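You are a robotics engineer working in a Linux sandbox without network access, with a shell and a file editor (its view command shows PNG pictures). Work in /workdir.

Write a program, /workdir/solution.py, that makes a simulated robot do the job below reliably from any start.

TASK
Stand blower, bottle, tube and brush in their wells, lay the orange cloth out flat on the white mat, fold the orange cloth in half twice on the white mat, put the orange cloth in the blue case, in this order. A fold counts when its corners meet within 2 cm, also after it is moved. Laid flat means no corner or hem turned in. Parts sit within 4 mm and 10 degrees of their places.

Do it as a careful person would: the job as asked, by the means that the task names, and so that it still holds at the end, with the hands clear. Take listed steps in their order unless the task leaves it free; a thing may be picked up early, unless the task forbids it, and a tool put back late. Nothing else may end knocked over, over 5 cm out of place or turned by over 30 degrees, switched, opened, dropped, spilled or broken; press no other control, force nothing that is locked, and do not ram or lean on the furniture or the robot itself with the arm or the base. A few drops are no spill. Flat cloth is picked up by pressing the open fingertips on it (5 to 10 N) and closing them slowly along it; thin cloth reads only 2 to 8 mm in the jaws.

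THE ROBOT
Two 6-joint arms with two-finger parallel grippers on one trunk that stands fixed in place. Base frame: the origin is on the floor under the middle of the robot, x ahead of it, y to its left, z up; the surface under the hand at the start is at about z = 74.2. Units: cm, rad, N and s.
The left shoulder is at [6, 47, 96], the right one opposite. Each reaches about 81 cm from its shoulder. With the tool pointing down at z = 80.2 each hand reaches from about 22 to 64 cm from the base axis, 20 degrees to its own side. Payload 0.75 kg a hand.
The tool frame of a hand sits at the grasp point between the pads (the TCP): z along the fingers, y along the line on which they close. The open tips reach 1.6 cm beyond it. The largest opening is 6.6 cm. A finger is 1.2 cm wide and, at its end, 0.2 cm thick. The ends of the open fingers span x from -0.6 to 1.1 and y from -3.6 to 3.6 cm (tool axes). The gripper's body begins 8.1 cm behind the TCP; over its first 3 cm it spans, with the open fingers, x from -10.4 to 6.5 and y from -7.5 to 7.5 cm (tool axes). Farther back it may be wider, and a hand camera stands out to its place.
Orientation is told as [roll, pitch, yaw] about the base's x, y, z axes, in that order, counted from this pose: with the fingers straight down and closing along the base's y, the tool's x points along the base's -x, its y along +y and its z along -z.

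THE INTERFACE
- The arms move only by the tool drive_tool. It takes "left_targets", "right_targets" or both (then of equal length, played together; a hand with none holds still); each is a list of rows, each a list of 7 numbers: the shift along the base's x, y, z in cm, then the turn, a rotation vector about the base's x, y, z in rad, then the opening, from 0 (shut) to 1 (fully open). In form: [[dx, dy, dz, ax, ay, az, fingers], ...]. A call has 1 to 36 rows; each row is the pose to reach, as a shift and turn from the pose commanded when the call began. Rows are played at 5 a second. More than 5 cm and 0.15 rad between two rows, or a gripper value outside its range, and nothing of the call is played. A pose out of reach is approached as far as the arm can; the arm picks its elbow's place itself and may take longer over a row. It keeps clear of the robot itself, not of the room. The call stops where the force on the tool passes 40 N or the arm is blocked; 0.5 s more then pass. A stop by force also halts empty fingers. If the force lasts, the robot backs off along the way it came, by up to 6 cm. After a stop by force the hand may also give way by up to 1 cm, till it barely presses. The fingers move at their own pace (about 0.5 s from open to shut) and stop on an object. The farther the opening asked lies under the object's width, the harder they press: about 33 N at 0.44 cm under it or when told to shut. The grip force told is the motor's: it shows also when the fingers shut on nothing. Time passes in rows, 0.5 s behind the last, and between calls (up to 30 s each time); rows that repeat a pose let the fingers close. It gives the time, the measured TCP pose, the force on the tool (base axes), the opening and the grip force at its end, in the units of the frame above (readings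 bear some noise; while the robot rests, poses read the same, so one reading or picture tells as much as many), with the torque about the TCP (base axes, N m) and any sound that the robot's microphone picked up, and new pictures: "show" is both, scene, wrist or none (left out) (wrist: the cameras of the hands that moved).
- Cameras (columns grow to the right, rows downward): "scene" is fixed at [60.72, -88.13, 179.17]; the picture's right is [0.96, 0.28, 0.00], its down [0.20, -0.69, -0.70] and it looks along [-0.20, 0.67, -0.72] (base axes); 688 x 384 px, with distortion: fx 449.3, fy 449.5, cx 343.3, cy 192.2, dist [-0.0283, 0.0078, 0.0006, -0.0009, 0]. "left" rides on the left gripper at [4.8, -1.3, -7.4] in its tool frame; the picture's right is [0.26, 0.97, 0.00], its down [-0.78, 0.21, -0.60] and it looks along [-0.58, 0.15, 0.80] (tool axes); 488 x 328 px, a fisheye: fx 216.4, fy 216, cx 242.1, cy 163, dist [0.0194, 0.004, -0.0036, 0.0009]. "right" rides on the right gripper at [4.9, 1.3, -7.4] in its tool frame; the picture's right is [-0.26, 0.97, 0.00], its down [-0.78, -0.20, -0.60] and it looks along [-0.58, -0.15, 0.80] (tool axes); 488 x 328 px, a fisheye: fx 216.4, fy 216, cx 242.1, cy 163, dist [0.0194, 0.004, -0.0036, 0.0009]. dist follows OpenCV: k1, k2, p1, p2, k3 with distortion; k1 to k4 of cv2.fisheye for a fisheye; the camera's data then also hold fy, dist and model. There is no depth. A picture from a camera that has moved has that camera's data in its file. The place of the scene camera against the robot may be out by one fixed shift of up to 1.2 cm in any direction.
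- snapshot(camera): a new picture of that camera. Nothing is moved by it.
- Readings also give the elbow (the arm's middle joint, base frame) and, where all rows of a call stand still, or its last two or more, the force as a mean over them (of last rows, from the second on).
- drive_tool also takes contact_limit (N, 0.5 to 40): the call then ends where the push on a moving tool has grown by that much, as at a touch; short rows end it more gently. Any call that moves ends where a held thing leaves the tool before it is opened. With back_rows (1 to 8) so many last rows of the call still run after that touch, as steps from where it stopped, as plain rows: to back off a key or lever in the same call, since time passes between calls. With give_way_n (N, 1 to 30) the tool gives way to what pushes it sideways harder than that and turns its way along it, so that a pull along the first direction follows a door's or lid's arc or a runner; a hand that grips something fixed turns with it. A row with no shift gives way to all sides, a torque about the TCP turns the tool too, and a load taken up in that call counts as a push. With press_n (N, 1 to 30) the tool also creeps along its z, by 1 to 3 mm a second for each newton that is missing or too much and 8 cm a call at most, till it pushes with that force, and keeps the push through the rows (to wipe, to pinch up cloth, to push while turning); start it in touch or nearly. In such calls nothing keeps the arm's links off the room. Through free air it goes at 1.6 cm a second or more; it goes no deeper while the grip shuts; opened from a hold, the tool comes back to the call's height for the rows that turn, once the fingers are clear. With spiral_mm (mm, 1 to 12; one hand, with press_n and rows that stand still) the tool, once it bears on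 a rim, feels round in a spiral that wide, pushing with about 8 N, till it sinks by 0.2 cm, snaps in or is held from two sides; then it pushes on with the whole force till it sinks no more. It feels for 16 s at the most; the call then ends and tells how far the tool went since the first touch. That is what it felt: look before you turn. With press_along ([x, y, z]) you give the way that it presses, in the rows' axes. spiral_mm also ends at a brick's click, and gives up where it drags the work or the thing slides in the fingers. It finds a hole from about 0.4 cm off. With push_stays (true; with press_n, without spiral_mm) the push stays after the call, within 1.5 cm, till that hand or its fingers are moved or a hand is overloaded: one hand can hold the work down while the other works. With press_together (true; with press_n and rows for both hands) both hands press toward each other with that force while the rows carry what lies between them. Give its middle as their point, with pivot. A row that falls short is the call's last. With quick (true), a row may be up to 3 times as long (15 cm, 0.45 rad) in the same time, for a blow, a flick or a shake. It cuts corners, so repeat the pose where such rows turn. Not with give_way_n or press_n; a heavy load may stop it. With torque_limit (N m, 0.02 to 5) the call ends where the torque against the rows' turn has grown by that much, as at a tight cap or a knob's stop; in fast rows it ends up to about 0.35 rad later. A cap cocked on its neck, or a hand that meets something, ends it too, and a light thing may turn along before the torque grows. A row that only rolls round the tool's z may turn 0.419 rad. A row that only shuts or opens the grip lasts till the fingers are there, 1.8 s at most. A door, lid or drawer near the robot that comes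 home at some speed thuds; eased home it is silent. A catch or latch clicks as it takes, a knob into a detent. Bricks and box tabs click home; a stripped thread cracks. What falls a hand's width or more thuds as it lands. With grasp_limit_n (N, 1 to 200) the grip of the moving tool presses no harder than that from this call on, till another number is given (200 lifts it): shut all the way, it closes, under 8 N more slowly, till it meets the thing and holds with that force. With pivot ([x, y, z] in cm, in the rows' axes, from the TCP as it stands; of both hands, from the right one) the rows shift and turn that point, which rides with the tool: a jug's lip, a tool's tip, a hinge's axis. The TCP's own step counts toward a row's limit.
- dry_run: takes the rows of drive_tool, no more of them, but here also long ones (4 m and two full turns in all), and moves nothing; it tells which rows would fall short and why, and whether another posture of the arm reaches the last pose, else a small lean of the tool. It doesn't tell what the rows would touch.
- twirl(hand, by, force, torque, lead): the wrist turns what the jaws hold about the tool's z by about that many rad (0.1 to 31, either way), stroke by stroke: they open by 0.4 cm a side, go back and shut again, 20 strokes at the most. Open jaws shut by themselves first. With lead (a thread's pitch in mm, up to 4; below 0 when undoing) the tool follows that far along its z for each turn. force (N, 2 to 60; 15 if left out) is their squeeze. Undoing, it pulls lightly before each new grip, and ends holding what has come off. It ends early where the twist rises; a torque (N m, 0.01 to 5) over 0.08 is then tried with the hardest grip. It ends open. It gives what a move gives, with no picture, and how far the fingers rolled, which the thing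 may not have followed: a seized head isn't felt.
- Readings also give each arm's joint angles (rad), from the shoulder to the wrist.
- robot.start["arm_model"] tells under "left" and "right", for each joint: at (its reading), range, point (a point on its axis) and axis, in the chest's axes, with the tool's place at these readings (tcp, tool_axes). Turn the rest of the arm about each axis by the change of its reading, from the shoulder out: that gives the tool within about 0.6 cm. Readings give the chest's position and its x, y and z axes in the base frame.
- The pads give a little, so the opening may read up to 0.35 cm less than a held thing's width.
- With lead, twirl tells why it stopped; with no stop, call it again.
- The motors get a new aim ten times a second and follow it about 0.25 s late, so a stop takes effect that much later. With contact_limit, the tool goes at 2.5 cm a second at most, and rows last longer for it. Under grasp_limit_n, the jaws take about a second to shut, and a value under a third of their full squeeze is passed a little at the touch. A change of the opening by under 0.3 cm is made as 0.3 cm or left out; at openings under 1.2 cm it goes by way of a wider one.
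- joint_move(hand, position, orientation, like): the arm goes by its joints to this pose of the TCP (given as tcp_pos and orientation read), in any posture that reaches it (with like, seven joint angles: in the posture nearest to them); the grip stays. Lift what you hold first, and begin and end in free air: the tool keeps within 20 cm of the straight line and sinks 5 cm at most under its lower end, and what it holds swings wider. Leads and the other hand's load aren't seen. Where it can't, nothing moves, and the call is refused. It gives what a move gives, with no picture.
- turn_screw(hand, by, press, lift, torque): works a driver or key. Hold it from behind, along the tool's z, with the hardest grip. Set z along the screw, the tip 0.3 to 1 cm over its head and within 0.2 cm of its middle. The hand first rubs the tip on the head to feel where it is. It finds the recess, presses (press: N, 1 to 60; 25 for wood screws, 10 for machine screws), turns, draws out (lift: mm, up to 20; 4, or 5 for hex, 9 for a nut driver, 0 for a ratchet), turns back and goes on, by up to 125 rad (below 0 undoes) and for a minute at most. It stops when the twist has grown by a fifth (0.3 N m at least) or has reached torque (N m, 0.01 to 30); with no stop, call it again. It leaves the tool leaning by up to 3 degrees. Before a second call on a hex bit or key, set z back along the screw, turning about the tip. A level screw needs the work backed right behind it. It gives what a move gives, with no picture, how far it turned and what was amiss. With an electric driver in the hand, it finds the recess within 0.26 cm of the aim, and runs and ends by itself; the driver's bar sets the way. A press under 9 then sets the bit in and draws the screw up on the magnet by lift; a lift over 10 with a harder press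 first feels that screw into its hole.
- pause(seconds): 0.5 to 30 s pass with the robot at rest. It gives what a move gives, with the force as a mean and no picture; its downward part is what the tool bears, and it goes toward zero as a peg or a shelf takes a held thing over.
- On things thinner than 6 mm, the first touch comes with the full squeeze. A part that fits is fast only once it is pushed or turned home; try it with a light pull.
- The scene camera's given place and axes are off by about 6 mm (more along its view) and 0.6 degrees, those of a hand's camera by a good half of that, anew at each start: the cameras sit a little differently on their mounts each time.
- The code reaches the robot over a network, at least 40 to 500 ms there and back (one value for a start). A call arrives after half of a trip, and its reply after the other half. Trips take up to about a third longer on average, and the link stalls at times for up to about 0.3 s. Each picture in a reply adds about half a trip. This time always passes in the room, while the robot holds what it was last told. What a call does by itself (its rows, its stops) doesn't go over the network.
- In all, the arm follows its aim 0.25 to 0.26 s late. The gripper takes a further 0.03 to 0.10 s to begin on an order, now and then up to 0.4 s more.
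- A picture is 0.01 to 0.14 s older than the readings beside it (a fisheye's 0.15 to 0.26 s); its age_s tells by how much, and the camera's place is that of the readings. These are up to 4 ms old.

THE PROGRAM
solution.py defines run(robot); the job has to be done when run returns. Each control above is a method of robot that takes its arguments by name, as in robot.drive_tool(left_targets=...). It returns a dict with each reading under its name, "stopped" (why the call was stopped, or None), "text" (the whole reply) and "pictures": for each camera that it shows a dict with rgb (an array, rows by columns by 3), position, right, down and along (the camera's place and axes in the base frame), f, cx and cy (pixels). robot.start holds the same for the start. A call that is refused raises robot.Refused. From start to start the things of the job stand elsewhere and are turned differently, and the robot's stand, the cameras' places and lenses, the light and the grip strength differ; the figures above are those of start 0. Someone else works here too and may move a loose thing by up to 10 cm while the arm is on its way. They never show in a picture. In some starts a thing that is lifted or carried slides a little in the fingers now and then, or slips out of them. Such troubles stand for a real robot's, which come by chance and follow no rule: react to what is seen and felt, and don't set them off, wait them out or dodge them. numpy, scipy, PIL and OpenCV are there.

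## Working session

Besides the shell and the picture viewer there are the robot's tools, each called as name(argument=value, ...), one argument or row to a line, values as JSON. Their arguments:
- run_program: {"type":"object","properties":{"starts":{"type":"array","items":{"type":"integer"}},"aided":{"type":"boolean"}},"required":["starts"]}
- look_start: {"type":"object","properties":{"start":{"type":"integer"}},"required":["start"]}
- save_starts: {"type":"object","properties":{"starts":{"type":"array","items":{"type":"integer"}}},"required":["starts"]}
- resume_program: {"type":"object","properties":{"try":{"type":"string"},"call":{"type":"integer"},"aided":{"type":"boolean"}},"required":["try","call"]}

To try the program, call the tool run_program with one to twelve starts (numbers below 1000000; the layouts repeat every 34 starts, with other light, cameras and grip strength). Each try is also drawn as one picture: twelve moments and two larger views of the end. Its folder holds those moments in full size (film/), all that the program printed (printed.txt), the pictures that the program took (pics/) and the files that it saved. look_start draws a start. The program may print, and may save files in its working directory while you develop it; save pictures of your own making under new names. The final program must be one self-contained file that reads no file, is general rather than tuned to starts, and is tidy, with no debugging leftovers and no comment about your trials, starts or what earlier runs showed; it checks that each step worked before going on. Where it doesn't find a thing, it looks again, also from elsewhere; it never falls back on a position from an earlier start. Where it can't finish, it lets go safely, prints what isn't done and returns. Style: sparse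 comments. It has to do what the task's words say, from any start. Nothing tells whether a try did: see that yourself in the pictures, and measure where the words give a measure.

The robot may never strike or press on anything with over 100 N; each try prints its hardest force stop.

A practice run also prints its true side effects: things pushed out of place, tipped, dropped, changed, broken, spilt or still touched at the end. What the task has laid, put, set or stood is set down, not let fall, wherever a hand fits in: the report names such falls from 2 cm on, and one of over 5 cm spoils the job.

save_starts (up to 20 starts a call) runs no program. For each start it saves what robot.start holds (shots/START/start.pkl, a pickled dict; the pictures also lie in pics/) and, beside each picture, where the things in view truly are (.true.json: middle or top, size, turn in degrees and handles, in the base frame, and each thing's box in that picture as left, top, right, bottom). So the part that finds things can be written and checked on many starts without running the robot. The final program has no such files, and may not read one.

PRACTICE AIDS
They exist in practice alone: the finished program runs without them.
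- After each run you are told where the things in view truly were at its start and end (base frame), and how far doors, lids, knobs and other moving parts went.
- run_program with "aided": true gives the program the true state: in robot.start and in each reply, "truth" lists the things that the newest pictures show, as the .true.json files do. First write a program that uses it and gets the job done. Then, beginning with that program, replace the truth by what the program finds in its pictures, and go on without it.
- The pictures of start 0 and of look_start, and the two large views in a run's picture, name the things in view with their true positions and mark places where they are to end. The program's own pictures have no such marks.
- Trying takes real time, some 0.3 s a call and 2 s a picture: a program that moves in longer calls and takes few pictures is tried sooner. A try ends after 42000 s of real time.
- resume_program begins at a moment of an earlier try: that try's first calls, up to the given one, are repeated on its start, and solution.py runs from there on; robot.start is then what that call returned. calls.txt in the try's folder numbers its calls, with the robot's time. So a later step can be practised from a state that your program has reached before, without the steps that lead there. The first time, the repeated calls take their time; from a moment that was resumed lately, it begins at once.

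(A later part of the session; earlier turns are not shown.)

```bash
cd /workdir; cat src/f_cloth.py
```

```text
# ---------------------------------------------------------------- handling cloth

FOREARM = 30.3
HAND_BALLS = np.array([(-8, 0, -11, 2.5), (-4, 0, -11, 2.5), (4.5, 0, -9, 2.5), (0, 5, -10.5, 2.5), (0, -5, -10.5, 2.5),
                       (0, 0, -12, 3.5), (0, 0, -18, 4), (0, 0, -4.5, 2.5), (0, 0, -1, 1.5)])


def arms_gap(poses):
    """How near the two hands come to each other, or to the other's forearm."""
    balls = []
    for arm, (p, R) in poses.items():
        wrist = p + R @ TIP - HAND_LENGTH * R[:, 2]
        out = wrist - arm.shoulder
        elbow = wrist - out / 2 + np.sqrt(max(FOREARM**2 - out @ out / 4, 0)) * unit(np.cross(out, np.cross(UP, out)))
        balls.append(np.r_[np.c_[p + HAND_BALLS[:, :3] @ R.T, HAND_BALLS[:, 3]], np.linspace([*wrist, 4.5], [*elbow, 4.5], 9)])
    a, b = balls
    return np.min(norm(a[:, None, :3] - b[:, :3]) - a[:, 3:] - b[:, 3])


class Grip:
    """Where the open fingertips come down on the cloth, the bearing on which they close, and how they shift meanwhile."""

    def __init__(self, point, closing, width, drift=np.zeros(3), lean=np.zeros(3), slope=0.0):
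        self.point, self.closing, self.width = at_height(point, MAT_Z), closing, width
        self.drift, self.lean, self.slope = drift, lean, slope
        self.pose = None


class ClothHands(ItemHands):
    """Looks at the cloth, pinches it and lets go of it."""

    def __init__(self, robot):
        super().__init__(robot)
        self.cloth_at = self.outline = None
        self.misses = 0
        self.wary = True

    def cloth_views(self, centre, height, dip):
        """Pictures from two sides, by both hands where both get there."""
        poses = {arm: self.viewpoint(arm, centre, height, -arm.side * np.pi / 2 - bearing(centre - arm.shoulder), 0.7, dip)
                 for arm in self.arms if abs(centre[1]) < 22}
        if poses and None not in poses.values() and arms_gap(poses) > 2:
            self.move({arm: [arm.raised(arm.pose, 86 - arm.pose[0][2]), pose] for arm, pose in poses.items()},
                      dict.fromkeys(poses, 1.0), step=3.5, rest=2)
            return [self.look(arm) for arm in self.arms]
        arm = min(self.arms, key=lambda arm: norm(centre - arm.shoulder))
        return [view for swing in (0.6, -0.6) if (view := self.look_at(arm, centre, height - 5, swing + dip - 0.37))]

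    def see_cloth(self, height=37.0):
        places = [self.cloth_at] + [self.mat.point(x, y) for x, y in ((-8, 35), (0, 0), (12, 35), (-5, -30))]
        for centre in [place for place in places if place is not None]:
            try:
                outline = Outline(self.cloth_views(centre, height, 0.37), centre)
                if norm((outline.centre - centre)[:2]) > 9:
                    outline = Outline(self.cloth_views(outline.centre, height, 0.37), outline.centre)
                if not outline.whole:
                    outline = Outline(outline.views + self.cloth_views(outline.centre, height, 0.62), outline.centre)
            except Lost:
                continue
            self.cloth_at, self.outline = outline.centre, outline
            note(self, outline)  #D
            return outline
        raise Trouble("the cloth is nowhere to be seen")

    def can_take(self, arm, grip):
        pose = grip.pose = (arm.level_hand if grip.width else arm.hand)(grip.point, grip.closing, grip.lean)
        return (bool(pose) and self.room(pose) > 1 and hand_gap(pose, grip.width, self.obstacles()) > 0.5
                and arm.reaches(pose, (pose[0] + 5 * UP, pose[1])))

    def bear_down(self, rows, press=4, **options):
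        """Plays rows of (shift, opening) while the fingertips press on the table."""
        targets = {arm.name + "_targets": [[*map(float, shift), 0.0, 0.0, 0.0, float(grip)] for shift, grip in steps]
                   for arm, steps in rows.items()}
        for arm, steps in rows.items():
            arm.grip = steps[-1][1]
        return self.call("drive_tool", **targets, press_n=press, press_along=[0, 0, -1], **options)["stopped"]

    def land(self, arms, press=4):
        for _ in range(5):
            before = {arm: arm.tip[2] for arm in arms}
            self.bear_down({arm: [(np.zeros(3), arm.grip)] * 4 for arm in arms}, press)
            if all(before[arm] - arm.tip[2] < 0.04 or arm.force[2] > press + 1.5 for arm in arms):
                break

    def hover(self, grips):
        """Brings the hands over their grips and sees whether the cloth is still there."""
        if len(grips) == 1:
            self.take_turn(*grips)
        goals = {arm: arm.raised(grip.pose, 10) for arm, grip in grips.items()}
        ways = [arm.sweep(arm.pose, goal, np.linspace(0.1, 0.9, 9)) for arm, goal in goals.items()]
        if len(grips) == 2 and min(arms_gap(dict(zip(goals, poses))) for poses in zip(*ways)) < 1.5:
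            self.park(*grips)
            self.move({arm: [(arm.shoulder + (aside := rot(0.4 * arm.side * UP)) @ (p - arm.shoulder) + 5 * UP, aside @ R)]
                       for arm, (p, R) in goals.items()}, step=3)
        self.move({arm: [goal] for arm, goal in goals.items()}, dict.fromkeys(grips, 1.0), step=3)
        self.wary = not (self.wary and any(self.outline.moved_in(self.look(arm)) for arm in grips))
        if not self.wary:
            raise Lost("the cloth is not where it was")

    def touch_down(self, grips, press, within=1.0):
        """Presses the fingertips, both bearing alike, on the cloth."""
        tips = {arm: grip.point + abs(grip.slope) * grip.width / 2 * UP for arm, grip in grips.items()}
        axes = {arm: rot(grip.slope * heading(grip.closing - np.pi / 2)) @ grip.pose[1] for arm, grip in grips.items()}

        def above(height):
            return {arm: [(tips[arm] + height * UP - axes[arm] @ TIP, axes[arm])] for arm in grips}

        for _ in range(3):
            self.move(above(2.5), {arm: grip.width / FULL_OPEN for arm, grip in grips.items()}, step=2)
            self.move(above(0.5), step=1.2)
            self.land(grips, press)
            miss = {arm: at_height(arm.tip - grip.point, 0.0) for arm, grip in grips.items()}
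            log("  down", *[np.r_[miss[a][:2], slope(a), a.tip[2], a.force[2]] for a in grips])  #D
            tilt = {arm: (arm.slope - grip.slope) * (grip.width > 0) for arm, grip in grips.items()}
            if all(abs(tilt[arm]) < 0.014 + 0.15 * abs(grip.slope) and norm(miss[arm]) < within for arm, grip in grips.items()):
                return
            for arm in grips:
                tips[arm] = tips[arm] - 0.8 * miss[arm]
                axes[arm] = rot(0.8 * tilt[arm] * np.cross(UP, axes[arm][:, 1])) @ axes[arm]

    def pinch(self, grips, press=4, squeeze=15, thickness=0.07, within=0.4):
        self.touch_down(grips, press, within)
        shares = np.r_[np.linspace(0, 1, 7)[1:], 1, 1]
        for _ in range(4):
            gaps = {arm: arm.opening * (arm.opening > 1.2) for arm in grips}
            stopped = self.bear_down({arm: [(s * gaps[arm] / grip.width * grip.drift, (1 - s) * gaps[arm] / FULL_OPEN) for s in shares]
                                      for arm, grip in grips.items()}, press, grasp_limit_n=squeeze)
            log("  closing", stopped, [(a.opening, self.reading[a.name + "_grasp_force"]) for a in grips])  #D
            if not stopped:
                break
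        self.call("pause", seconds=1.0)
        rel(self, "  pinched")  #D
        if any(arm.opening < thickness for arm in grips):
            self.misses += 1
            self.unpinch(grips)
            raise Lost("the cloth did not come between the fingers")

    def unpinch(self, grips):
        """Opens the fingers on the table, so that they draw the pinched place smooth again."""
        self.land(grips, 3)
        shares = np.r_[np.linspace(0, 1, 7)[1:], 1]
        rows = {}
        for arm, grip in grips.items():
            back = -rot(UP * (arm.closing - grip.closing)) @ grip.drift
            rows[arm] = [(s * back, s * grip.width / FULL_OPEN) for s in shares]
        self.bear_down(rows, 3, grasp_limit_n=200)
        self.lift_off(grips)

    def lift_off(self, arms):
        self.move({arm: [(arm.pose[0] + 1.5 * UP, arm.pose[1]), arm.raised(arm.pose, 6)] for arm in arms}, step=1.5)

    def release(self, sweeps, leans=None):
        """Opens a little and smooths the pinched place down along each hand's sweep."""
        self.fingers(dict.fromkeys(sweeps, 0.3), grasp_limit_n=200)
        self.trace({arm: [(arm.tip + sweep + rise * UP, arm.closing) for rise in (0, 7)] for arm, sweep in sweeps.items()},
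                   step=1.0, leans=leans)

    def draw(self, routes, **options):
        """Moves hands that hold cloth."""
        stopped = self.trace(routes, **options)
        if stopped or any(arm.opening < 0.04 for arm in routes):
            log("  draw", stopped, [a.opening for a in routes])  #D
            raise Lost("the cloth has slipped")

    def drop_safely(self):
        """Lays down on the mat whatever cloth is still in a hand."""
        holding = [arm for arm in self.arms if arm.grip == 0 and arm.opening > 0.04]
        empty = [arm for arm in self.arms if arm not in holding]
        if empty:
            self.park(*empty)
            self.fingers(dict.fromkeys(empty, 1.0), grasp_limit_n=200)
        if holding:
            middle = np.mean([arm.tip for arm in holding], 0)
            high = max(middle[2], MAT_Z + 14)
            for x, y in ((-8, 2), (-2, 8), (0, 14)):
                place = self.mat.point(x, y * sum(arm.side for arm in holding), 1.5)
                stations = at_height(middle, high), at_height(place, high), place
                with contextlib.suppress(OutOfReach):
                    self.trace({arm: [(arm.tip + station - middle, arm.closing) for station in stations] for arm in holding})
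                    break
            else:
                self.move({arm: [(at_height(arm.pose[0], high), arm.pose[1])]
                           + [arm.radial_hand(self.mat.point(-5, 12 * arm.side, z)) for z in (14, 1.5)] for arm in holding})
            self.fingers(dict.fromkeys(holding, 0.6), grasp_limit_n=200)
            self.lift_off(holding)
            self.cloth_at = self.mat.point(-4, 0)


# ---------------------------------------------------------------- spreading the cloth

# a swing that throws the hanging cloth out behind the hands: how far they are short of their goal, and how high
SWING = (19, 31.5), (31, 31.5), (20, 25), (15, 15), (11, 11), (6, 7)
RAISING = (8, 0), (20, 0.3), (28, 0.65), (33, 1)


class Hang:
    """Where both hands are while the cloth hangs between them, to be laid down away from the robot (way 1) or towards it (-1)."""

    def __init__(self, mat, grips, turns, way):
        self.mat, self.grips, self.turns, self.way = mat, grips, turns, way
        left, right = (grip.point + grip.drift for grip in grips.values())
        self.first, self.half = (left + right) / 2, norm(left - right) / 2 - 0.5
        self.skew, self.aside = wrap(bearing(left - right) - np.pi / 2 - mat.yaw), 0.0

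    def at(self, x, z, share=1.0):
        """Each hand's point and closing, this share of the way from the grips to a hem held at x across the mat."""
        centre = at_height(self.first + share * (self.mat.point(x, self.aside) - self.first), MAT_Z + z)
        across = heading(self.mat.yaw + np.pi / 2 + (1 - share) * self.skew)
        places = {}
        for arm, grip in self.grips.items():
            inset = 1.3 + (grip.width - 0.6) * np.cos(grip.closing + self.turns[arm] - self.mat.yaw) ** 2
            places[arm] = (centre + arm.side * self.half * across - share * self.way * inset * self.mat.R[:, 0],
                           grip.closing + share * self.turns[arm])
        return places

    def poses(self, *place):
        return {arm: arm.hand(*hold) for arm, hold in self.at(*place).items()}

    def keep_off(self, balls, end):
        """Shifts the lay to the left till the right hand stays clear of these balls."""
        arm = [*self.grips][1]
        for self.aside in np.arange(0, 8, 0.5):
            holds = [(self.at(end - back * self.way, z)[arm], out) for back, z, out in ((11, 9, 0), (6, 6, 0), (0, 0, 3))]
            if all(hand_gap(arm.hand(point - out * self.mat.R[:, 1], closing), 4.0, balls) > 0 for (point, closing), out in holds):
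                return

    def gap(self):
        return min(arms_gap({arm: grip.pose for arm, grip in self.grips.items()}), arms_gap(self.poses(-16, 0)) - 4 * (self.half > 10.5),
                   *[arms_gap(self.poses(0, z, share)) for z, share in RAISING])


class Spreader(ClothHands):
    """Hangs the cloth by its likeliest corners and lays it down, again and again, till it lies flat."""

    def __init__(self, robot):
        super().__init__(robot)
        self.stale = 0  # how often a nearly flat cloth has been laid again without being turned
        self.strokes = np.zeros(4)

    def corner_grips(self, arm, outline, vertex, toward):
        """Ways to pinch a vertex. Cloth rises in a fold when the fingers close along a hem; on the bias it only shrinks."""
        width = 3.6 + 0.7 * (self.misses % 3)
        grips = []
        for way in sorted(vertex.ways, key=lambda way: -way @ toward, reverse=self.misses % 2 == 1):
            inward = np.cross(UP, way) * np.sign(cross(vertex.outward, way))
            point = vertex.point + (width / 2 + 0.7 + 1.3 / np.tan(np.clip(vertex.angle, 0.7, 1.8))) * way + 1.3 * inward
            grips += [Grip(point, bearing(way) + flip, width, width / 2 * way) for flip in (0, np.pi)]
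        for skew in np.arange(1, 13) * np.pi / 6 + np.pi / 3:
            grips.append(Grip(vertex.point - 3.4 * vertex.outward, bearing(vertex.outward) + skew, 5.2))
        for rank, grip in enumerate(grips):
            grip.rank = min(rank // 2, 3)
            if outline.depth(grip.point)[0] > 0.6 and self.case.gap(grip.point) > 4 and self.can_take(arm, grip):
                yield grip

    @staticmethod
    def twist(arm, point, closing):
        return wrap(closing - np.pi / 2 - bearing(point - arm.shoulder))

    def turns_freely(self, arm, grip, stations):
        """Whether the wrist can follow to these (point, turn)."""
        start = self.twist(arm, grip.point, grip.closing) + bearing(grip.point - arm.shoulder)
        return all(abs(start + turn - bearing(point - arm.shoulder)) < 2.65 for point, turn in [(grip.point, 0)] + stations)

    def drape(self, outline, vertex):
        """The left hand hangs the cloth by one corner and draws it out across the mat; gives whether it could."""
        arm = self.left
        end = next((p for y in np.arange(-11, 10) if norm(((p := self.mat.point(-6, y)) - arm.shoulder)[:2]) < 66), self.mat.point(-6, 10))
        start = self.mat.point(-6, min(self.mat.local(end)[1] + 55, 47))
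        turn = wrap(self.mat.yaw - np.pi / 2 - bearing(vertex.outward))
        for grip, turn in itertools.product(self.corner_grips(arm, outline, vertex, -vertex.outward), (turn, turn - 2 * np.pi * np.sign(turn))):
            early = turn - np.clip(turn, -1, 1)
            if self.turns_freely(arm, grip, [(start, early), (end, turn)]):
                break
        else:
            return False
        log("drape", outline.vertices.index(vertex), grip.rank, self.mat.local(grip.point), grip.closing, turn)  #D
        self.hover({arm: grip})
        self.pinch({arm: grip})
        early, late, way = grip.closing + early, grip.closing + turn, unit(end - start)
        self.draw({arm: [(grip.point + 12 * UP, grip.closing), (start + 42 * UP, early)]}, step=2.5)
        self.cloth_at = end - 17 * way
        self.draw({arm: [(start + 4 * way + 36 * UP, early), (start + 22 * way + 25 * UP, late),
                         (end - 7 * way + 4 * UP, late), (end + 0.6 * UP, late)]})
        self.unpinch({arm: grip})
        return True

    def lay_plan(self, outline, a, b):
        """How the left hand takes vertex a and the right hand b, or None."""
        line = b.point - a.point
        turn = wrap(self.mat.yaw - np.pi / 2 - bearing(line))
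        if abs(turn) > 1.9:
            return None
        way = -np.sign(cross(line, outline.centre - a.point))
        options, turns = [], {}
        for arm, vertex in zip(self.arms, (a, b)):
            turns[arm] = turn + np.clip(wrap(self.mat.yaw + np.arctan2(arm.side, way) - bearing(vertex.outward) - turn), -1.2, 1.2)
            stations = [(self.mat.point(x, 11 * arm.side), turns[arm]) for x in (-20, 15)]
            options.append([grip for grip in self.corner_grips(arm, outline, vertex, arm.side * line) if self.turns_freely(arm, grip, stations)][:4])
        hangs = [Hang(self.mat, dict(zip(self.arms, grips)), turns, way) for grips in itertools.product(*options)]
        return min([hang for hang in hangs if hang.gap() > 1.5], default=None,
                   key=lambda hang: sum(grip.rank for grip in hang.grips.values()) - 0.1 * min(hang.gap(), 8))

    def lay(self, hang, taut):
        """Swings the cloth out and lays it down. The hands come down inwards, which keeps the held corners from turning
        under, and then open on the mat while they draw the hem straight."""
        def along(*places, **options):
            self.draw({arm: [hang.at(*place)[arm] for place in places] for arm in self.arms}, **options)

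        grips, way, across = hang.grips, hang.way, self.mat.R[:, 1]
        self.hover(grips)
        self.pinch(grips)
        self.cloth_at = self.mat.centre
        along(*[(0, z, share) for z, share in RAISING])
        while hang.half < 17 and not taut:
            hang.half += 0.6
            along((0, 33), step=0.5)
            reached, pull = (self.left.tip - self.right.tip) @ across / 2, (self.right.force - self.left.force) @ across / 2
            log("   pull", hang.half, reached, pull)  #D
            if pull > 9 or (pull > 3 and reached < hang.half - 0.25):
                hang.half = reached - 0.5
                break
        near, far = max(STAND_X + 4.5 - self.mat.centre[0], -28), min(66.5 - self.mat.centre[0], FAR_WALL - 9)
        end = min(15, far - 1) if way > 0 else -16
        hang.keep_off(self.obstacles(), end)
        along((end - 7 * way, 31.5), rest=4)
        swing = [hang.poses(np.clip(end - back * way, near, far), z) for back, z in SWING]
        self.follow({arm: [poses[arm] for poses in swing] for arm in grips}, rest=0, quick=True)
        along((end - 2 * way, 4), (end, 2.8))
        hang.half -= np.clip((arms_gap(hang.poses(end, 0)) - 1) / 2, 0, 2)
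        along((end, 0.6), step=0.8)
        self.land(grips, 2)
        self.bear_down({arm: [(5 * share * arm.side * across, min(1, 1.5 * share) * grip.width / FULL_OPEN)
                              for share in np.r_[np.linspace(0.1, 1, 10), 1]] for arm, grip in grips.items()}, 2, grasp_limit_n=200)
        self.lift_off(grips)

    def haul(self, outline):
        """Lifts the cloth by any place that a hand can take and brings it to the mat."""
        inside = outline.grid.xy[::14, ::14][outline.mask[::14, ::14]]
        places = sorted(at_height(inside, MAT_Z), key=lambda place: norm(place - outline.centre))
        for place, arm, swing in itertools.product(places, self.arms, (0, 0.7, -0.7, 1.4, -1.4)):
            grip = Grip(place, bearing(place - arm.shoulder) + np.pi / 2 + swing, 5.0)
            if outline.depth(place)[0] > 2 and self.can_take(arm, grip) and hand_gap(grip.pose, grip.width, self.case.spheres()) > 0.5:
                log("haul", arm.name, place)  #D
                self.hover({arm: grip})
                self.pinch({arm: grip}, press=7)
                self.draw({arm: [(place + 32 * UP, grip.closing)]})
                return self.drop_safely()
        raise Trouble("the cloth is out of reach")

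    def stroke_starts(self, arm, corner, outward, inward):
        """Where the shut fingers can come down near a corner to draw it outward along a hem."""
        for inset, roll in itertools.product((1.0, 2.2, 3.5, 5.0), (0, np.pi / 2, -np.pi / 2)):
            closing = bearing(corner - arm.shoulder) + np.pi / 2 + roll
            start, end = (Grip(corner + inset * inward - back * outward, closing, 0.0) for back in (3.5, 1.0))
            if self.can_take(arm, start) and self.can_take(arm, end):
                start.pose = max(start.pose, end.pose, key=lambda pose: pose[1][2, 2])
                yield start

    def short_hem(self, outline):
        """The side that most needs drawing straight, or None."""
        dents = outline.dents()[0]
        need = SIDE - outline.sides() + np.maximum(dents, np.roll(dents, -1)) / 2 - self.strokes
        return np.argmax(need + [0, 0.5, 0, 0.5] * (need > 1.1)) if need.max() > 1.1 else None

    def smooth(self, outline):
        """Both hands press on the ends of a hem that lies short, draw it straight and brush its corners down."""
        side, corners = self.short_hem(outline), outline.quad()
        self.strokes[side] += 1
        ends = dict(zip(self.arms, corners[list(((0, 1), (2, 1), (2, 3), (3, 0))[side])]))
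        middle = sum(ends.values()) / 2
        ways, inward = {arm: unit(end - middle) for arm, end in ends.items()}, unit(corners.mean(0) - middle)
        pairs = itertools.product(*[self.stroke_starts(arm, end, ways[arm], inward) for arm, end in ends.items()])
        grips = next((dict(zip(ends, pair)) for pair in pairs if arms_gap({arm: grip.pose for arm, grip in zip(ends, pair)}) > 2), None)
        log("  stroke", side, grips and [((g.point - middle) @ inward, np.arccos(-g.pose[1][2, 2])) for g in grips.values()])  #D
        if not grips:
            self.strokes[side] = 9
            return
        self.hover(grips)
        self.touch_down(grips, 2)
        run = (SIDE - outline.sides()[side]) / 2 + 1.3
        self.bear_down({arm: [(share * run * ways[arm], 0.0) for share in np.r_[np.linspace(0.2, 1, 5), 1, 1]] for arm in grips}, 4)
        tell(self, "drawn")  #D
        self.trace({arm: [(arm.tip + 0.6 * UP, arm.closing)] for arm in grips})
        offs = {arm: Grip(end + (run + 1) * ways[arm] - inward, arm.closing, 0.0) for arm, end in ends.items()}
        if all(self.can_take(arm, off) for arm, off in offs.items()):
            self.trace({arm: [(at_height(point, MAT_Z + 0.4), arm.closing) for point in (arm.tip, off.point)] for arm, off in offs.items()}, step=1.0)
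            tell(self, "brushed")  #D
        self.lift_off(grips)

    def pair_score(self, outline, a, b):
        """How much is to be gained by holding two vertices, and whether they are seen to be the ends of a straight hem."""
        line = b.point - a.point
        apart = norm(line)
        in_line = min(max(way @ line for way in a.ways), -min(way @ line for way in b.ways)) > 0.96 * apart
        hem = in_line and abs(apart - SIDE) < 2
        depths = cross(unit(line), outline.grid.xy[outline.mask] - a.point[:2])
        beyond = np.mean(depths > 0)
        score = (a.score + 0.15) * (b.score + 0.15) * np.exp(-abs(apart - SIDE) / 15 - min(beyond, 1 - beyond) / 0.25)
        if hem:
            # the swing opens what is turned in at the far end, but not along the sides
            filled = np.sum(np.abs(depths) < 24) * outline.grid.step**2 / (24 * SIDE)
            score *= 3 + 6 * min(filled, 1) ** 10
        if apart > SIDE + 2 and outline.area > 380:
            score *= 0.25
        if abs(line @ self.mat.R[:, 1]) > 0.7 * apart:
            score *= 0.3**self.stale
        return score * (1 if beyond > 0.5 else 2), hem

    def spread_once(self, outline):
        self.strokes = np.zeros(4)
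        couples = [(a, b) for a, b in itertools.permutations(outline.vertices, 2) if norm(a.point - b.point) > 15 and outline.area > 260]
        for (score, hem), a, b in sorted([(self.pair_score(outline, a, b), a, b) for a, b in couples], key=lambda option: -option[0][0]):
            hang = self.lay_plan(outline, a, b)
            if hang:
                log("lay", outline.vertices.index(a), outline.vertices.index(b), score, hem, [g.rank for g in hang.grips.values()], hang.skew, hang.way, self.stale)  #D
                if self.stale == 3:
                    hang.way = -hang.way
                self.lay(hang, hem)
                self.stale = (self.stale + 1) % 4 if outline.area > 650 and abs(hang.skew) < 0.8 else 0
                return
        vertices = outline.vertices if self.case.gap(outline.centre) > 0 else []
        for vertex in sorted(vertices, key=lambda v: -(v.score + 0.2) * norm(v.point - outline.centre) ** 2):
            if self.drape(outline, vertex):
                return
        self.haul(outline)
```

```bash
cd /workdir; cat src/e_outline.py src/g_fold.py src/h_job.py src/z_run.py
```

```text
# ---------------------------------------------------------------- seeing cloth

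SIDE = 29.8
# after no, one and two folds: least and most area, shortest and longest sides, deepest dent
SHAPES = ((805, 920, (27.5, 31.5), 1.1),
          (390, 470, ([13.2, 28, 13.2, 28], [15.9, 31, 15.9, 31]), 1.3),
          (180, 245, (12.8, 16.1), 1.5))


def is_orange(rgb):
    red, green, blue = np.moveaxis(rgb, -1, 0)
    clipped = red > 238
    return np.maximum(red - green, clipped * (green - blue)) > 0.085 * (rgb.sum(-1) + 20)


class Vertex:
    """A place where the outline turns sharply; it may be a corner of the cloth or only the end of a fold."""

    def __init__(self, outline, index):
        self.index = index
        self.point = outline.at(index)
        self.ways, self.runs, lines, bends = [], [], [], []
        for sense in (1, -1):
            points = outline.at(index + sense * np.arange(3, 14))
            way = np.linalg.svd(points - points.mean(0))[2][0]
            way *= np.sign(way @ (points[-1] - points[0]))
            self.ways.append(way)
            lines.append(points.mean(0))
            bends.append(np.abs(cross(way, points - points.mean(0))).max())
            self.runs.append(outline.straight_run(index, sense))
        self.angle = np.arccos(np.clip(self.ways[0] @ self.ways[1], -1, 1))
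        self.outward = -unit(self.ways[0] + self.ways[1])
        tip = lines[0] + self.ways[0] * cross(lines[1] - lines[0], self.ways[1]) / (cross(*self.ways) + 1e-6)
        self.blunt, self.bend = norm(tip - self.point), max(bends)
        self.score = np.exp(-((self.angle - np.pi / 2) / 0.3) ** 2 - (self.blunt / 0.8) ** 2 - (self.bend / 0.25) ** 2)


class Outline:
    """The outline of the cloth on the table, counterclockwise, as some pictures agree on it."""

    STEP = 0.25

    def __init__(self, views, centre):
        self.views = views
        self.grid = Grid(centre, 42, 0.14)
        cloth, bare = np.any([self.cover(view) for view in views], 0)
        mask = cv2.morphologyEx((cloth & ~bare).astype(np.uint8), cv2.MORPH_CLOSE, np.ones((3, 3)))
        contours = cv2.findContours(mask, cv2.RETR_EXTERNAL, cv2.CHAIN_APPROX_NONE)[0]
        self.area = max(map(cv2.contourArea, contours), default=0) * self.grid.step**2
        if self.area < 50:
            raise Lost("the cloth is not in sight")
        contour = max(contours, key=cv2.contourArea)
        self.mask = cv2.drawContours(np.zeros_like(mask), [contour], -1, 1, -1) > 0
        self.centre = at_height(self.grid.xy[self.mask].mean(0), MAT_Z)
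        self.whole = np.sum(ndimage.binary_dilation(self.mask, iterations=2) & ~cloth & ~bare) < 25
        points = ndimage.gaussian_filter1d(self.grid.origin + self.grid.step * contour[:, 0, ::-1], 1.2, axis=0, mode="wrap")
        if cross(points, np.roll(points, -1, 0)).sum() < 0:
            points = points[::-1]
        length = np.r_[0, np.cumsum(norm(np.diff(points, axis=0)))]
        self.points = at_height(np.c_[[np.interp(np.arange(0, length[-1], self.STEP), length, c) for c in points.T]].T, MAT_Z)
        ahead, behind = (unit(np.roll(self.points, shift, 0) - self.points) for shift in (-7, 7))
        sharpness = np.where(cross(ahead, behind) > 0, (ahead * behind).sum(1), -1)
        peaks = (sharpness > -0.8) & (sharpness == ndimage.maximum_filter1d(sharpness, 13, mode="wrap"))
        self.vertices = [Vertex(self, index) for index in np.flatnonzero(peaks)]

    def cover(self, view):
        """Where the picture shows cloth, and where it shows that there is none."""
        rgb = self.grid.draw(view, view.colours(), MAT_Z + 0.1)
        orange = is_orange(rgb)
        return orange, ~orange & ((rgb.max(-1) > 85) | (greenness(rgb) > 0.06))

    def moved_in(self, view):
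        return np.sum(ndimage.binary_erosion(self.mask, iterations=9) & self.cover(view)[1]) * self.grid.step**2 > 14

    def at(self, index):
        return self.points[index % len(self.points)]

    def straight_run(self, index, sense):
        """For how many steps from this point on the outline stays about straight."""
        points = self.at(index + sense * np.arange(int(SIDE / self.STEP) + 4))
        for count in range(8, len(points), 2):
            chord = points[count] - points[0]
            if np.abs(cross(unit(chord), points[:count] - points[0])).max() > 0.3 + 0.03 * norm(chord):
                break
        return count - 2

    def depth(self, points):
        """How far points lie inside the outline."""
        contour = self.points[:, :2].astype(np.float32)
        return np.array([cv2.pointPolygonTest(contour, (float(x), float(y)), True) for x, y, _ in np.atleast_2d(points)])

    def quad(self, yaw=0.0):
        """Where straight lines fitted to the four sides meet, counterclockwise from the near right."""
        corners = at_height(cv2.boxPoints(cv2.minAreaRect(self.points[:, :2].astype(np.float32))), MAT_Z)
        middle = corners.mean(0)
        corners = np.array(sorted(corners, key=lambda corner: wrap(bearing(corner - middle) - yaw)))
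        for _ in range(2):
            lines = []
            for a, b in zip(corners, np.roll(corners, -1, 0)):
                share, inside = (self.points - a) @ (b - a) / norm(b - a) ** 2, cross(unit(b - a), self.points - a)
                near = self.points[(np.abs(share - 0.5) < 0.42) & (inside < 4)]
                if len(near) < 8:
                    return corners
                fit = cv2.fitLine(near[:, :2].astype(np.float32), cv2.DIST_L1, 0, 0.01, 0.01).ravel()
                lines.append((at_height(fit[2:], MAT_Z), at_height(fit[:2], 0.0)))
            corners = np.array([p + u * cross(q - p, v) / (cross(u, v) + 1e-6) for (p, u), (q, v) in zip(lines[-1:] + lines, lines)])
        return corners

    def sides(self):
        """The lengths of the right, far, left and near side."""
        return norm(np.roll(self.quad(), -1, 0) - self.quad())

    def yaw(self):
        near_right, far_right, far_left, near_left = self.quad()
        return bearing(far_right + far_left - near_right - near_left)

    def dents(self):
        """How far the outline falls short of its four corners, and of its sides at the most."""
        corners = self.quad()
        along = np.vstack([np.linspace(a, b, 21)[2:-2] for a, b in zip(corners, np.roll(corners, -1, 0))])
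        return -self.depth(corners), -self.depth(along).min()

    def is_folded(self, times):
        """Whether this is the outline of the whole cloth, a half or a quarter of it, with nothing turned in or standing out."""
        least, most, (short, long), dent = SHAPES[times]
        sides, (corners, along) = self.sides(), self.dents()
        return (self.whole and least < self.area < most and corners.max() < dent and along < dent + 0.3
                and np.all(sides > short) and np.all(sides < long))


# ---------------------------------------------------------------- folding the cloth and putting it away

class Folder(Spreader):
    def __init__(self, robot):
        super().__init__(robot)
        self.creased = False

    def first_fold(self, outline):
        """The cloth is hung from its middle line and laid down, which lines the halves up by itself."""
        near_right, far_right, far_left, near_left = outline.quad()
        middles = (near_left + far_left) / 2, (near_right + far_right) / 2
        across, way = unit(middles[0] - middles[1]), self.mat.R[:, 0]
        grips = {arm: Grip(middle - 2 * arm.side * across, bearing(across) - arm.side * np.pi / 2, 4.0) for arm, middle in zip(self.arms, middles)}
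        if not all(self.can_take(arm, grip) for arm, grip in grips.items()):
            raise OutOfReach("the cloth's sides are out of reach")
        self.hover(grips)
        self.pinch(grips)
        self.cloth_at = self.mat.point(self.hem_line() + 7.3, 3.3)
        first, end = (self.left.tip + self.right.tip) / 2, self.cloth_at + 6 * way
        offsets = {arm: 0.98 * at_height(arm.tip - first, 0.0) for arm in grips}
        turn = wrap(bearing(way) + np.pi / 2 - bearing(across))

        def along(*places, **options):
            self.draw({arm: [(at_height(point, MAT_Z + z) + rot(UP * share * turn) @ offsets[arm], grip.closing + share * turn)
                             for point, z, share in places] for arm, grip in grips.items()}, step=1.5, **options)

        along((first, 17, 0), (end - 20 * way, 17, 1), rest=4)
        along(*[(end - back * way, z, 1) for back, z in ((18.4, 14), (14, 11), (4, 4), (0, 1.1))])
        self.release(dict.fromkeys(grips, 4 * way))
        self.creased, self.misses = False, 0

    def crease(self, outline):
        """Both hands stroke the first fold flat, from its middle to its ends."""
        near_right, far_right, far_left, _ = outline.quad()
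        middle, across = (far_right + far_left) / 2 + 0.8 * unit(near_right - far_right), unit(far_left - far_right)
        grips = {arm: Grip(middle + 3 * arm.side * across, bearing(across) - arm.side * np.pi / 2, 0.0, lean=-0.6 * arm.side * across)
                 for arm in self.arms}
        if not all(self.can_take(arm, grip) for arm, grip in grips.items()):
            raise OutOfReach("the fold is out of reach")
        log("  gap", arms_gap({arm: grip.pose for arm, grip in grips.items()}))  #D
        self.hover(grips)
        self.touch_down(grips, 6)
        tell(self, "on fold"); snap(self, "on fold")  #D
        self.bear_down({arm: [(run * arm.side * across, 0.0) for run in np.linspace(0.8, 11, 14)] for arm in grips}, 6)
        tell(self, "creased"); snap(self, "creased")  #D
        self.lift_off(grips)
        self.creased = True

    def hem_line(self):
        """Where on the mat the hems are to lie: within the left hand's reach, and with room for the right one beside the wells."""
        return np.clip(32 - self.mat.centre[0], -18, -10.5)

    def take_edge(self, arm, loose, closed, along, flap, thickness):
        """Takes an open edge this far along from its loose corners: the outer finger pushes all layers up against the inner one."""
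        way, width = unit(closed - loose), flap + 1.3
        inward = arm.side * np.cross(way, UP)
        grip = Grip(loose + along * way + (flap - width / 2) * inward, bearing(way) + np.pi / 2, width, width / 2 * inward,
                    slope=-0.06 * arm.side)
        if not self.can_take(arm, grip):
            raise OutOfReach("the cloth's edge is out of reach")
        self.hover({arm: grip})
        self.pinch({arm: grip}, press=5, squeeze=200, thickness=thickness)
        tell(self, "pinched"); wide(self, "pinched", arm)  #D
        return grip, inward

    def second_fold(self, outline):
        """The left hand carries the half's left end over to the right one, and strokes the edge down there."""
        arm, (near_right, far_right, far_left, near_left) = self.left, outline.quad()
        grip, way = self.take_edge(arm, near_left, far_left, 5.8, 3.4, 0.2)
        first, last = at_height(arm.tip, MAT_Z + 0.3), near_right + 6.6 * unit(far_right - near_right) - 5 * way + 1.2 * UP
        self.cloth_at = last - 2.5 * way

        def poses(points):
            return [arm.leaning(point, grip.closing, np.outer(np.linspace(0, 0.9, 90), way))[0] for point in points]

        self.follow({arm: poses(first + (1 - np.cos(angle)) / 2 * (last - first) + 9 * np.sin(angle) * UP
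                                for angle in np.linspace(0.1, np.pi, 26))})
        tell(self, "down"); wide(self, "down", arm); log("  lean", arm.pose[1][:, 2])  #D
        self.fingers({arm: 0.3}, grasp_limit_n=200)
        self.follow({arm: [(p + abs(R[2, 1]) * UP, R) for p, R in poses(last + run * way for run in range(1, 6))]})
        tell(self, "swept"); wide(self, "swept", arm)  #D
        self.lift_off([arm])
        tell(self, "FOLDED")  #D

    def in_case(self, outline):
        return np.abs(self.case.local(outline.points)[:, :2]).max() < Case.HALF

    def stow(self, outline):
        """The open edge is turned up against the inner finger, and by it the cloth is drawn in over the case's wall."""
        arm, (loose, closed, _, _), back = self.right, outline.quad(), self.case.R[:, 1]
        flap, along = ((4.0, 6.2), (4.5, 7.0), (4.2, 5.5))[self.misses % 3]
        grip, inward = self.take_edge(arm, loose, closed, along, flap, 0.25)
        pinched = arm.pose
        self.draw({arm: [(arm.tip + 3 * inward + 5 * UP, grip.closing)]}, step=1.2, rest=3, leans={arm: 0.25 * inward})
        view = self.look(arm)
        beneath = [loose + x * unit(closed - loose) + y * inward for x in range(0, 8) for y in (2, 2.5, 3)]
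        tell(self, "raised"); wide(self, "raised", arm); log("  beneath", np.mean(is_orange(sample(view.colours(), view.project(beneath)))))  #D
        if np.mean(is_orange(sample(view.colours(), view.project(beneath)))) > 0.6:
            self.misses += 1
            self.go(arm, (pinched[0] + 0.5 * UP, pinched[1]), step=1)
            self.unpinch({arm: grip})
            tell(self, "back")  #D
            raise Lost("a layer has stayed on the mat")
        rough = Case.guess(self.scene(), self.mat)
        log("  case off", rough and rough.place - self.case.place)  #D
        if rough and norm(rough.centre - self.case.centre) > 2:
            self.place_case(rough)
        places = (2, 16), (4.5, 11), (7, 9), (12, 5)
        if V.get("drag"): places = (-5, 7.5), (0, 8.5), (5, 8), (12, 5.5)  #D
        self.draw({arm: [(at_height(arm.tip, MAT_Z + places[0][1]), grip.closing)]}, step=1.2)
        self.cloth_at = self.case.point(0, 0, Case.FLOOR)
        for places, lean in (places, 0.0), ([(15, 0.8)], 0.4):
            self.draw({arm: [(self.case.point(along - 7.5, Case.HALF - way, Case.FLOOR + z), bearing(back)) for way, z in places]},
                      step=1.2, leans={arm: lean * back})
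        tell(self, "in"); wide(self, "in", arm)  #D
        self.release({arm: UP - 3.3 * back}, {arm: lean * back})
        tell(self, "STOWED")  #D


# ---------------------------------------------------------------- the job

ROUNDS = 45


class Job(Folder):
    def __init__(self, robot):
        super().__init__(robot)
        self.cloth_state = "not laid flat, folded or in the case"

    def pack_items(self):
        self.locate_case()
        for item in self.items:
            self.pack(item)
            log("PACKED", item.name, self.reading["t"])  #D
        self.heap = self.heap[:0]

    def next_step(self, outline, folds):
        """What to do with the cloth as it is seen now, and with how many sound folds that leaves it."""
        if folds == 2 and outline.is_folded(2):
            return self.stow, 2
        if folds == 1 and outline.is_folded(1):
            return (self.second_fold, 2) if self.creased else (self.crease, 1)
        square = outline.area > 745 and outline.sides().min() > 25 and abs(wrap(outline.yaw() - self.mat.yaw)) < 0.4
        if square and np.abs(self.mat.local(outline.points)).max() < MAT_HALF + 0.3:
            if self.short_hem(outline) is not None:
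                return self.smooth, 0
            if outline.is_folded(0):
                return self.first_fold, 1
        return self.spread_once, 0

    def pack_cloth(self):
        """Where a step has gone wrong it is tried again, or the cloth is spread anew."""
        folds, stuck = 0, False
        for _ in range(ROUNDS):
            if folds == 2:
                self.park(self.left)
                self.locate_case()
            outline = self.see_cloth(37 - 5 * folds)
            log("   shape", folds, outline.sides(), *outline.dents(), "CALL", self.ncalls); rel(self, "   true")  #D
            if folds == 2 and self.in_case(outline) and outline.is_folded(2):
                self.cloth_state = None
                return
            step, after = (self.spread_once, 0) if stuck else self.next_step(outline, folds)
            log("STEP", step.__name__)  #D
            folds, stuck = min(folds, after), False
            self.cloth_state = ("not laid flat, folded or in the case", "not folded twice or in the case", "not in the case")[folds]
            try:
                step(outline)
                folds = after
            except (Lost, OutOfReach) as trouble:
                log("LOST", repr(trouble), traceback.format_exc()[-300:] if isinstance(trouble, OutOfReach) else "")  #D
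                stuck = isinstance(trouble, OutOfReach)
                self.drop_safely()
        raise Trouble("the cloth does not come right")

    def let_go_of_all(self):
        if self.held:
            self.rid_hand()
        self.drop_safely()
        self.park(*self.arms)

    def undone(self):
        missing = [f"the {item.name} is not in its well" for item in self.items if item not in self.packed]
        return missing + [f"the cloth is {self.cloth_state}"] * bool(self.cloth_state)


def run(robot):
    job = Job(robot)
    try:
        job.calibrate()
        job.pack_items()
        job.pack_cloth()
        job.park(*job.arms)
    except Trouble as trouble:
        print(f"Stopped: {trouble}. Not done: {'; '.join(job.undone()) or 'nothing'}.")
        try:
            job.let_go_of_all()
        except Trouble as further:
            print(f"The hands could not be cleared: {further}.")
```

```bash
cd /workdir; grep -n "^def \|^class " dev.py; python3 - <<'E'
import re
s=open('/workdir/dev.py').read()
for n in ['trail','corners_of','staged','cc','near','tell','record']:
    m=re.search(r'^def '+n+r'\(.*?(?=^\S)',s,re.S|re.M)
    if m: print(m.group(0))
E
cat e66.py; cat full.py; cat show.sh
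```

```text
5:def state_of(c):
9:class U(pickle.Unpickler):
12:def plain(o):
17:def unplain(o):
25:def dump(o,name): pickle.dump(plain(o),open(name+'.pkl','wb'))
26:def load(name): return unplain(pickle.load(open(name if name.endswith('.pkl') else name+'.pkl','rb')))
27:def checkpoint(c,name):
29:def restore(cls,robot,name):
41:def truth(c,name):
43:def sheet(ims,name,cols=3,scale=1):
52:def log(*a):
54:def ct(c):
57:class Exp:
73:def pinch(c,goals,width=4.0,force=4,z=MAT_Z,hover=6,rows=6):
87:def held(c,x,z,half,turn,y=0):
90:def run2(c,*ws,**k): return c.trace({a:[w[a] for w in ws] for a in c.arms},**k)
91:def forces(c): return c.reading['left_contact_force'],c.reading['right_contact_force']
92:def lay(e,near=-15.5):
106:def reach_pinch(c,a,p,yaw):
110:def pinch2(c,goals,force=4,z=MAT_Z,rows=7,keep=1.0):
131:def overview(e,tag=''):
134:def slope(a): return np.degrees(a.pose[1][2,1])
135:def press(c,arms,rows,force):
137:def pinch3(c,a,p,cl,w,force=4,bias=0,fix=True,rows=7):
152:def unpinch(c,a,w,force=3):
155:def tr(c,item,foot):
160:def record(cls,robot,body):
189:def overlay(v,it,f,axis=UP,h=None,size=380):
198:def note(c,o):
204:def draw_note(n,k=0,size=420,half=27,o=None,label=''):
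216:def snap(c,tag,*arms):
224:def HOOK(*a): pass
225:def zoom(c,tag,p,half=60):
229:def lay_exp(robot,variants,far=1,name='029_start3'):
246:def pairs(c):
249:def seen(c,h=37):
251:def trial(c,arm,point,closing,w,press,rows=6,drift=np.zeros(3),squeeze=200,lift=3,tag='',lean=np.zeros(3),undo=True):
264:def close(c,arm,p,tag,swings=(0,),h=13):
271:def stroke(c,lines,press=2,closing=None,w=0.0,rate=.6):
282:def corners_log(c,tag):
284:def cc(c):
286:def eye(c,arm,p,yaw,dist=9,h=3.5,lean=.75):
289:def edge_trial(c,arm,edge,inward,f,slope,press=5,gap=1.0,lift=7,flip=False,lean=np.zeros(3),squeeze=200):
297:def prows(c,arm,poses,grips,press=None):
304:def finger_pose(point,R,sign,w):
307:def grip_trial(c,arm,kind,edge,inward,flip,idx,f=4,slope=.05,press=5,lift=7,push=3):
330:class Still:
332:def left_end(c): o=cc(c); return at_height([o[[1,2],0].max()+2,o[[1,2],1].max()],MAT_Z),np.array([0,-1,0.]),True,[1,2]
333:def right_hem(c): o=cc(c); return at_height([o[[0,3],0].min(),o[[0,3],1].max()+2],MAT_Z),np.array([1,0,0.]),False,[0,3]
334:def rel(c,tag):
338:def big(c,tag,arm):
340:def snap(c,tag,*arms):
345:def two(c,o,hem=2.0,fold=1.2,lean=.45,flip=0,end=1.0,press=9,back=.5,shift=0,low=2.0):
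361:def one(c,o,hem=3.0,shift=0,press=9,top=16,end=-13.5,start=4):
372:def tiny(c,tag,arm,n=8):
374:def stages(c,arm,point,closing,w=6.5,press=9,rows=2,drift=0,marks=(5.5,4.5,3.5,2.5,1.3,0),slope=0,tag=''):
386:def popq():
390:def gather(c,arm,g,press,stop,rise,rows=5):
402:def topview(c,arm,p,tag,n=8):
405:def wide(c,tag,arm,n=6):
407:def snap(c,tag,*arms):
413:def side(c,arm,p,tag,yaw=-np.pi/2,n=6,dist=6,h=4):
418:def hands(c,tag,n=6):
422:def top(c,tag,h=37,half=20):
424:def glide(c,routes,grips=None,step=1.5,rest=1,**k):
433:def relu(c,tag,u):
437:def tell(c,tag):
441:def corner_note(c,view,grid,p):
447:def held_truly(c):
450:def near(c,tag,a):
454:def staged(c,G,press,sq,marks=(.65,.35,0),rows=3,arms=None):
465:def trail(a,F,g,w,way,pitch=0):
470:def corners_of(o):
def trail(a,F,g,w,way,pitch=0):
    tip=F+w/2*way
    for _ in range(3):
        p,R=a.hand(tip,g.closing,g.lean+pitch*way); tip=F+w/2*R[:,1]*np.sign(R[:,1]@way)
    return tip-R@TIP,R

def staged(c,G,press,sq,marks=(.65,.35,0),rows=3,arms=None):
    for m in marks:
        for _ in range(2):
            R={}
            for a,g in G.items():
                gap=a.opening; to=m*g.width
                R[a]=[(s*(gap-to)/g.width*g.drift,(gap+s*(to-gap))/6.6) for s in np.r_[np.linspace(0,1,rows+1)[1:],1]]
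            if not c.bear_down(R,press,grasp_limit_n=sq): break
        if m==0: c.call('pause',seconds=.5)
        tell(c,f'at {m}')
        for a in G if arms is None else arms: near(c,'',a)

def cc(c):
    t=truth(c,'cloth'); return np.array(t['own_corners'])+getattr(c,'off',0)

def near(c,tag,a):
    v=c.look(a); x=145 if a.side>0 else 120
    im=cv2.resize(v.rgb[20:198,x:x+221][::-1,::-1],(260,210),interpolation=cv2.INTER_CUBIC); im=(255*(im/255.)**.7).astype(np.uint8); im=cv2.addWeighted(im,1.8,cv2.GaussianBlur(im,(0,0),6),-.8,0)
    cv2.putText(im,f'{a.name[0]} {tag} {v.opening}',(3,204),0,.45,(0,0,255),1); SNAPS.append(im); sheet(SNAPS,'sheet.png',6,1)

def tell(c,tag):
    if not truth(c,'cloth'): return log(f'  {tag:8}',[a.opening for a in c.arms])
    o=c.mat.centre
    log(f'  {tag:8}',' '.join('%d:(%.1f %.1f %.1f)'%(i,*p) for i,p in enumerate(cc(c)-o)),'max',round(float(pairs(c).max()),1),[a.opening for a in c.arms],'R (%.1f %.1f %.1f)'%tuple(c.right.tip-o),'L (%.1f %.1f %.1f)'%tuple(c.left.tip-o),'top',truth(c,'cloth')['top_z'],(b:=truth(c,'blower')) and b['centre'][:2])

def record(cls,robot,body):
    c=cls(robot) if isinstance(cls,type) else cls; c0=Rig.look; shots=[]
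    def look(self,arm):
        v=c0(self,arm); v.truth=self.reading.get('truth'); v.t=self.reading['t']; shots.append(v); return v
    Rig.look=look
    call0=Rig.call; n=[0]
    def call(self,tool,**k):
        r=call0(self,tool,**k); n[0]+=1
        m=truth(self,'mat')
        if m and self.mat is not None and hasattr(self,'calibrated') and not hasattr(self,'off'): self.off=self.mat.centre-m['top']
        if r.get('stopped') and 'contact_limit' not in k: log('STOP',n[0],r['stopped'])
        return r
    Rig.call=call; Rig.ncalls=n
    f0=Rig.follow
    def follow(self,paths,*a,**k):
        if len(getattr(self,'packed',[]))==4:
            B=self.obstacles(); who=[f.name for f in traceback.extract_stack()[-5:-1]]
            if self.right in paths:
                g=min((norm((p+HAND_BALLS[:,:3]@R.T)[:,None]-B[:,:3])-HAND_BALLS[:,3:]-B[:,3]).min() for p,R in paths[self.right])
                if g<2: log('NEAR items',float(g),*who)
            N=len(next(iter(paths.values()))); P={a:paths.get(a,[a.pose]*N) for a in self.arms}
            g=min(arms_gap({a:P[a][i] for a in P}) for i in range(N))
            if g<.5: log('NEAR arms',float(g),*who)
        return f0(self,paths,*a,**k)
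    Rig.follow=follow
    try: body(c)
    except Exception as ex:
        log('FAILED',c.reading['t'],traceback.format_exc()[-600:]); print('FAILED',repr(ex))
    dump(shots,'shots')

def turn(c,o,angle=-np.pi/2,r=11,press=4,grow=1.0,goal=(-3,-3),off=5,n=20):
    nr,fr,fl,nl=o.quad(); m=(nr+fr+fl+nl)/4; v=unit(fl+nl-fr-nr); u=np.cross(v,UP); G=c.mat.point(*goal)
    path={a:[m+s*(G-m)+rot(s*angle*UP)@(a.side*(r+s*grow)*v-np.sign(angle)*a.side*off*u) for s in np.linspace(0,1,n)] for a in c.arms}
    grips={}
    for a,P in path.items():
        far=max(P,key=lambda p:norm(p-a.shoulder)); z=a.radial_hand(far)[1][:,2]
        grips[a]=Grip(P[0],bearing(far-a.shoulder)+np.pi/2,0.0,lean=unit(at_height(z,0))*np.arccos(-z[2]))
    assert all(c.can_take(a,g) for a,g in grips.items())
    log('gap',min(arms_gap({a:(g.pose[0]+path[a][i]-g.point,g.pose[1]) for a,g in grips.items()}) for i in range(n)))
    c.hover(grips); c.touch_down(grips,press)
    c.bear_down({a:[(p-P[0],0.0) for p in P[1:]+P[-1:]] for a,P in path.items()},press); tell(c,'turned')
    c.lift_off(grips); c.cloth_at=G
def m2(c,o,w=6,press=9,ins=(2,2),lean=.55,sq=15,way=1,slack=.98,low=1.3,top=17,shift=0,ang=-1.65,sweep=4,path=((18.4,14),(14,11),(4,4))):
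    turn(c,o,ang); o=c.see_cloth(32)
    nr,fr,fl,nl=o.quad(); mids=(nl+fl)/2,(nr+fr)/2; across=unit(mids[0]-mids[1]); u=np.cross(across,UP); W=way*c.mat.R[:,0]
    G={a:Grip(m-i*a.side*across+shift*way*u,bearing(across)-a.side*np.pi/2,w,lean=-lean*a.side*across) for a,m,i in zip(c.arms,mids,ins)}
    assert all(c.can_take(a,g) for a,g in G.items())
    log('gap',arms_gap({a:g.pose for a,g in G.items()}),[g.pose[1][:,2] for g in G.values()])
    c.hover(G); c.pinch(G,press,sq); tell(c,'pinch'); snap(c,'pinch',*G)
    first=(c.left.tip+c.right.tip)/2; end=c.mat.point(-3+9*way,-3); offs={a:slack*at_height(a.tip-first,0.) for a in G}; t=wrap(np.pi/2-bearing(across))
    leans={a:-lean*a.side*c.mat.R[:,1] for a in G}
    def along(*ps,**k): c.draw({a:[(at_height(p,MAT_Z+z)+rot(UP*s*t)@offs[a],g.closing+s*t) for p,z,s in ps] for a,g in G.items()},step=1.5,leans=leans,**k)
    along((first,top,0),(end-20*W,top,1),rest=4); tell(c,'hang'); snap(c,'hang',*G)
    along(*[(end-b*W,z,1) for b,z in list(path)+[(0,low)]]); tell(c,'down'); snap(c,'down',*G)
    c.release(dict.fromkeys(G,sweep*W),leans); tell(c,'FOLDED'); snap(c,'end'); c.cloth_at=end-7*W
def run(robot):
    e=Exp(robot,'/workdir/runs/116_start87/packed'); V.update(popq()); log('SEEN 0 VARIANT',V)
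    def body(c):
        c.cloth_at=c.mat.point(-4,3); o=c.see_cloth(32)
        m2(c,o,**V)
        o=seen(c,27); SNAPS.extend([draw_note(NOTES[-1],k,210,12,o) for k in (0,1)]); sheet(SNAPS,'sheet.png',6)
    record(e.c,robot,body)
ROUNDS=22
def run(robot):
    V['drag']=int(abs(robot.start['left_tcp_pos'][0])*100)%2; log('VARIANT',V)
    def body(c):
        try:
            c.calibrate(); c.calibrated=1; c.pack_items()
            c.park(*c.arms); checkpoint(c,'packed'); log('CALL',c.ncalls)
            c.pack_cloth(); c.park(*c.arms); log('DONE',c.reading['t'],c.ncalls)
        except Trouble as e:
            log('FAILED',traceback.format_exc()[-500:]); print('FAILED',e); c.let_go_of_all()
    record(Job,robot,body)
#!/bin/bash
cd /workdir; f=""
python3 -c "
from PIL import Image; Image.new('RGB',(8,8)).save('v/a.png')"
for r in "$@"; do d=$(ls -d runs/${r}*|head -1); echo == $d; grep -vE "^SEEN [1-9]|^SEEN 0 [0-9]|closing|pinched mid|STEP|shape|true mid|^ *[~^]+$" $d/log.txt | grep -E "${G:-.}" | sed -E 's/ own .*//; s/ top [0-9.]* .*$//' | cut -c1-190; [ -f $d/sheet.png ] && f="$f $d/sheet.png"; done
[ -n "$f" ] && python3 mont.py 1 ${S:-1} $f
```

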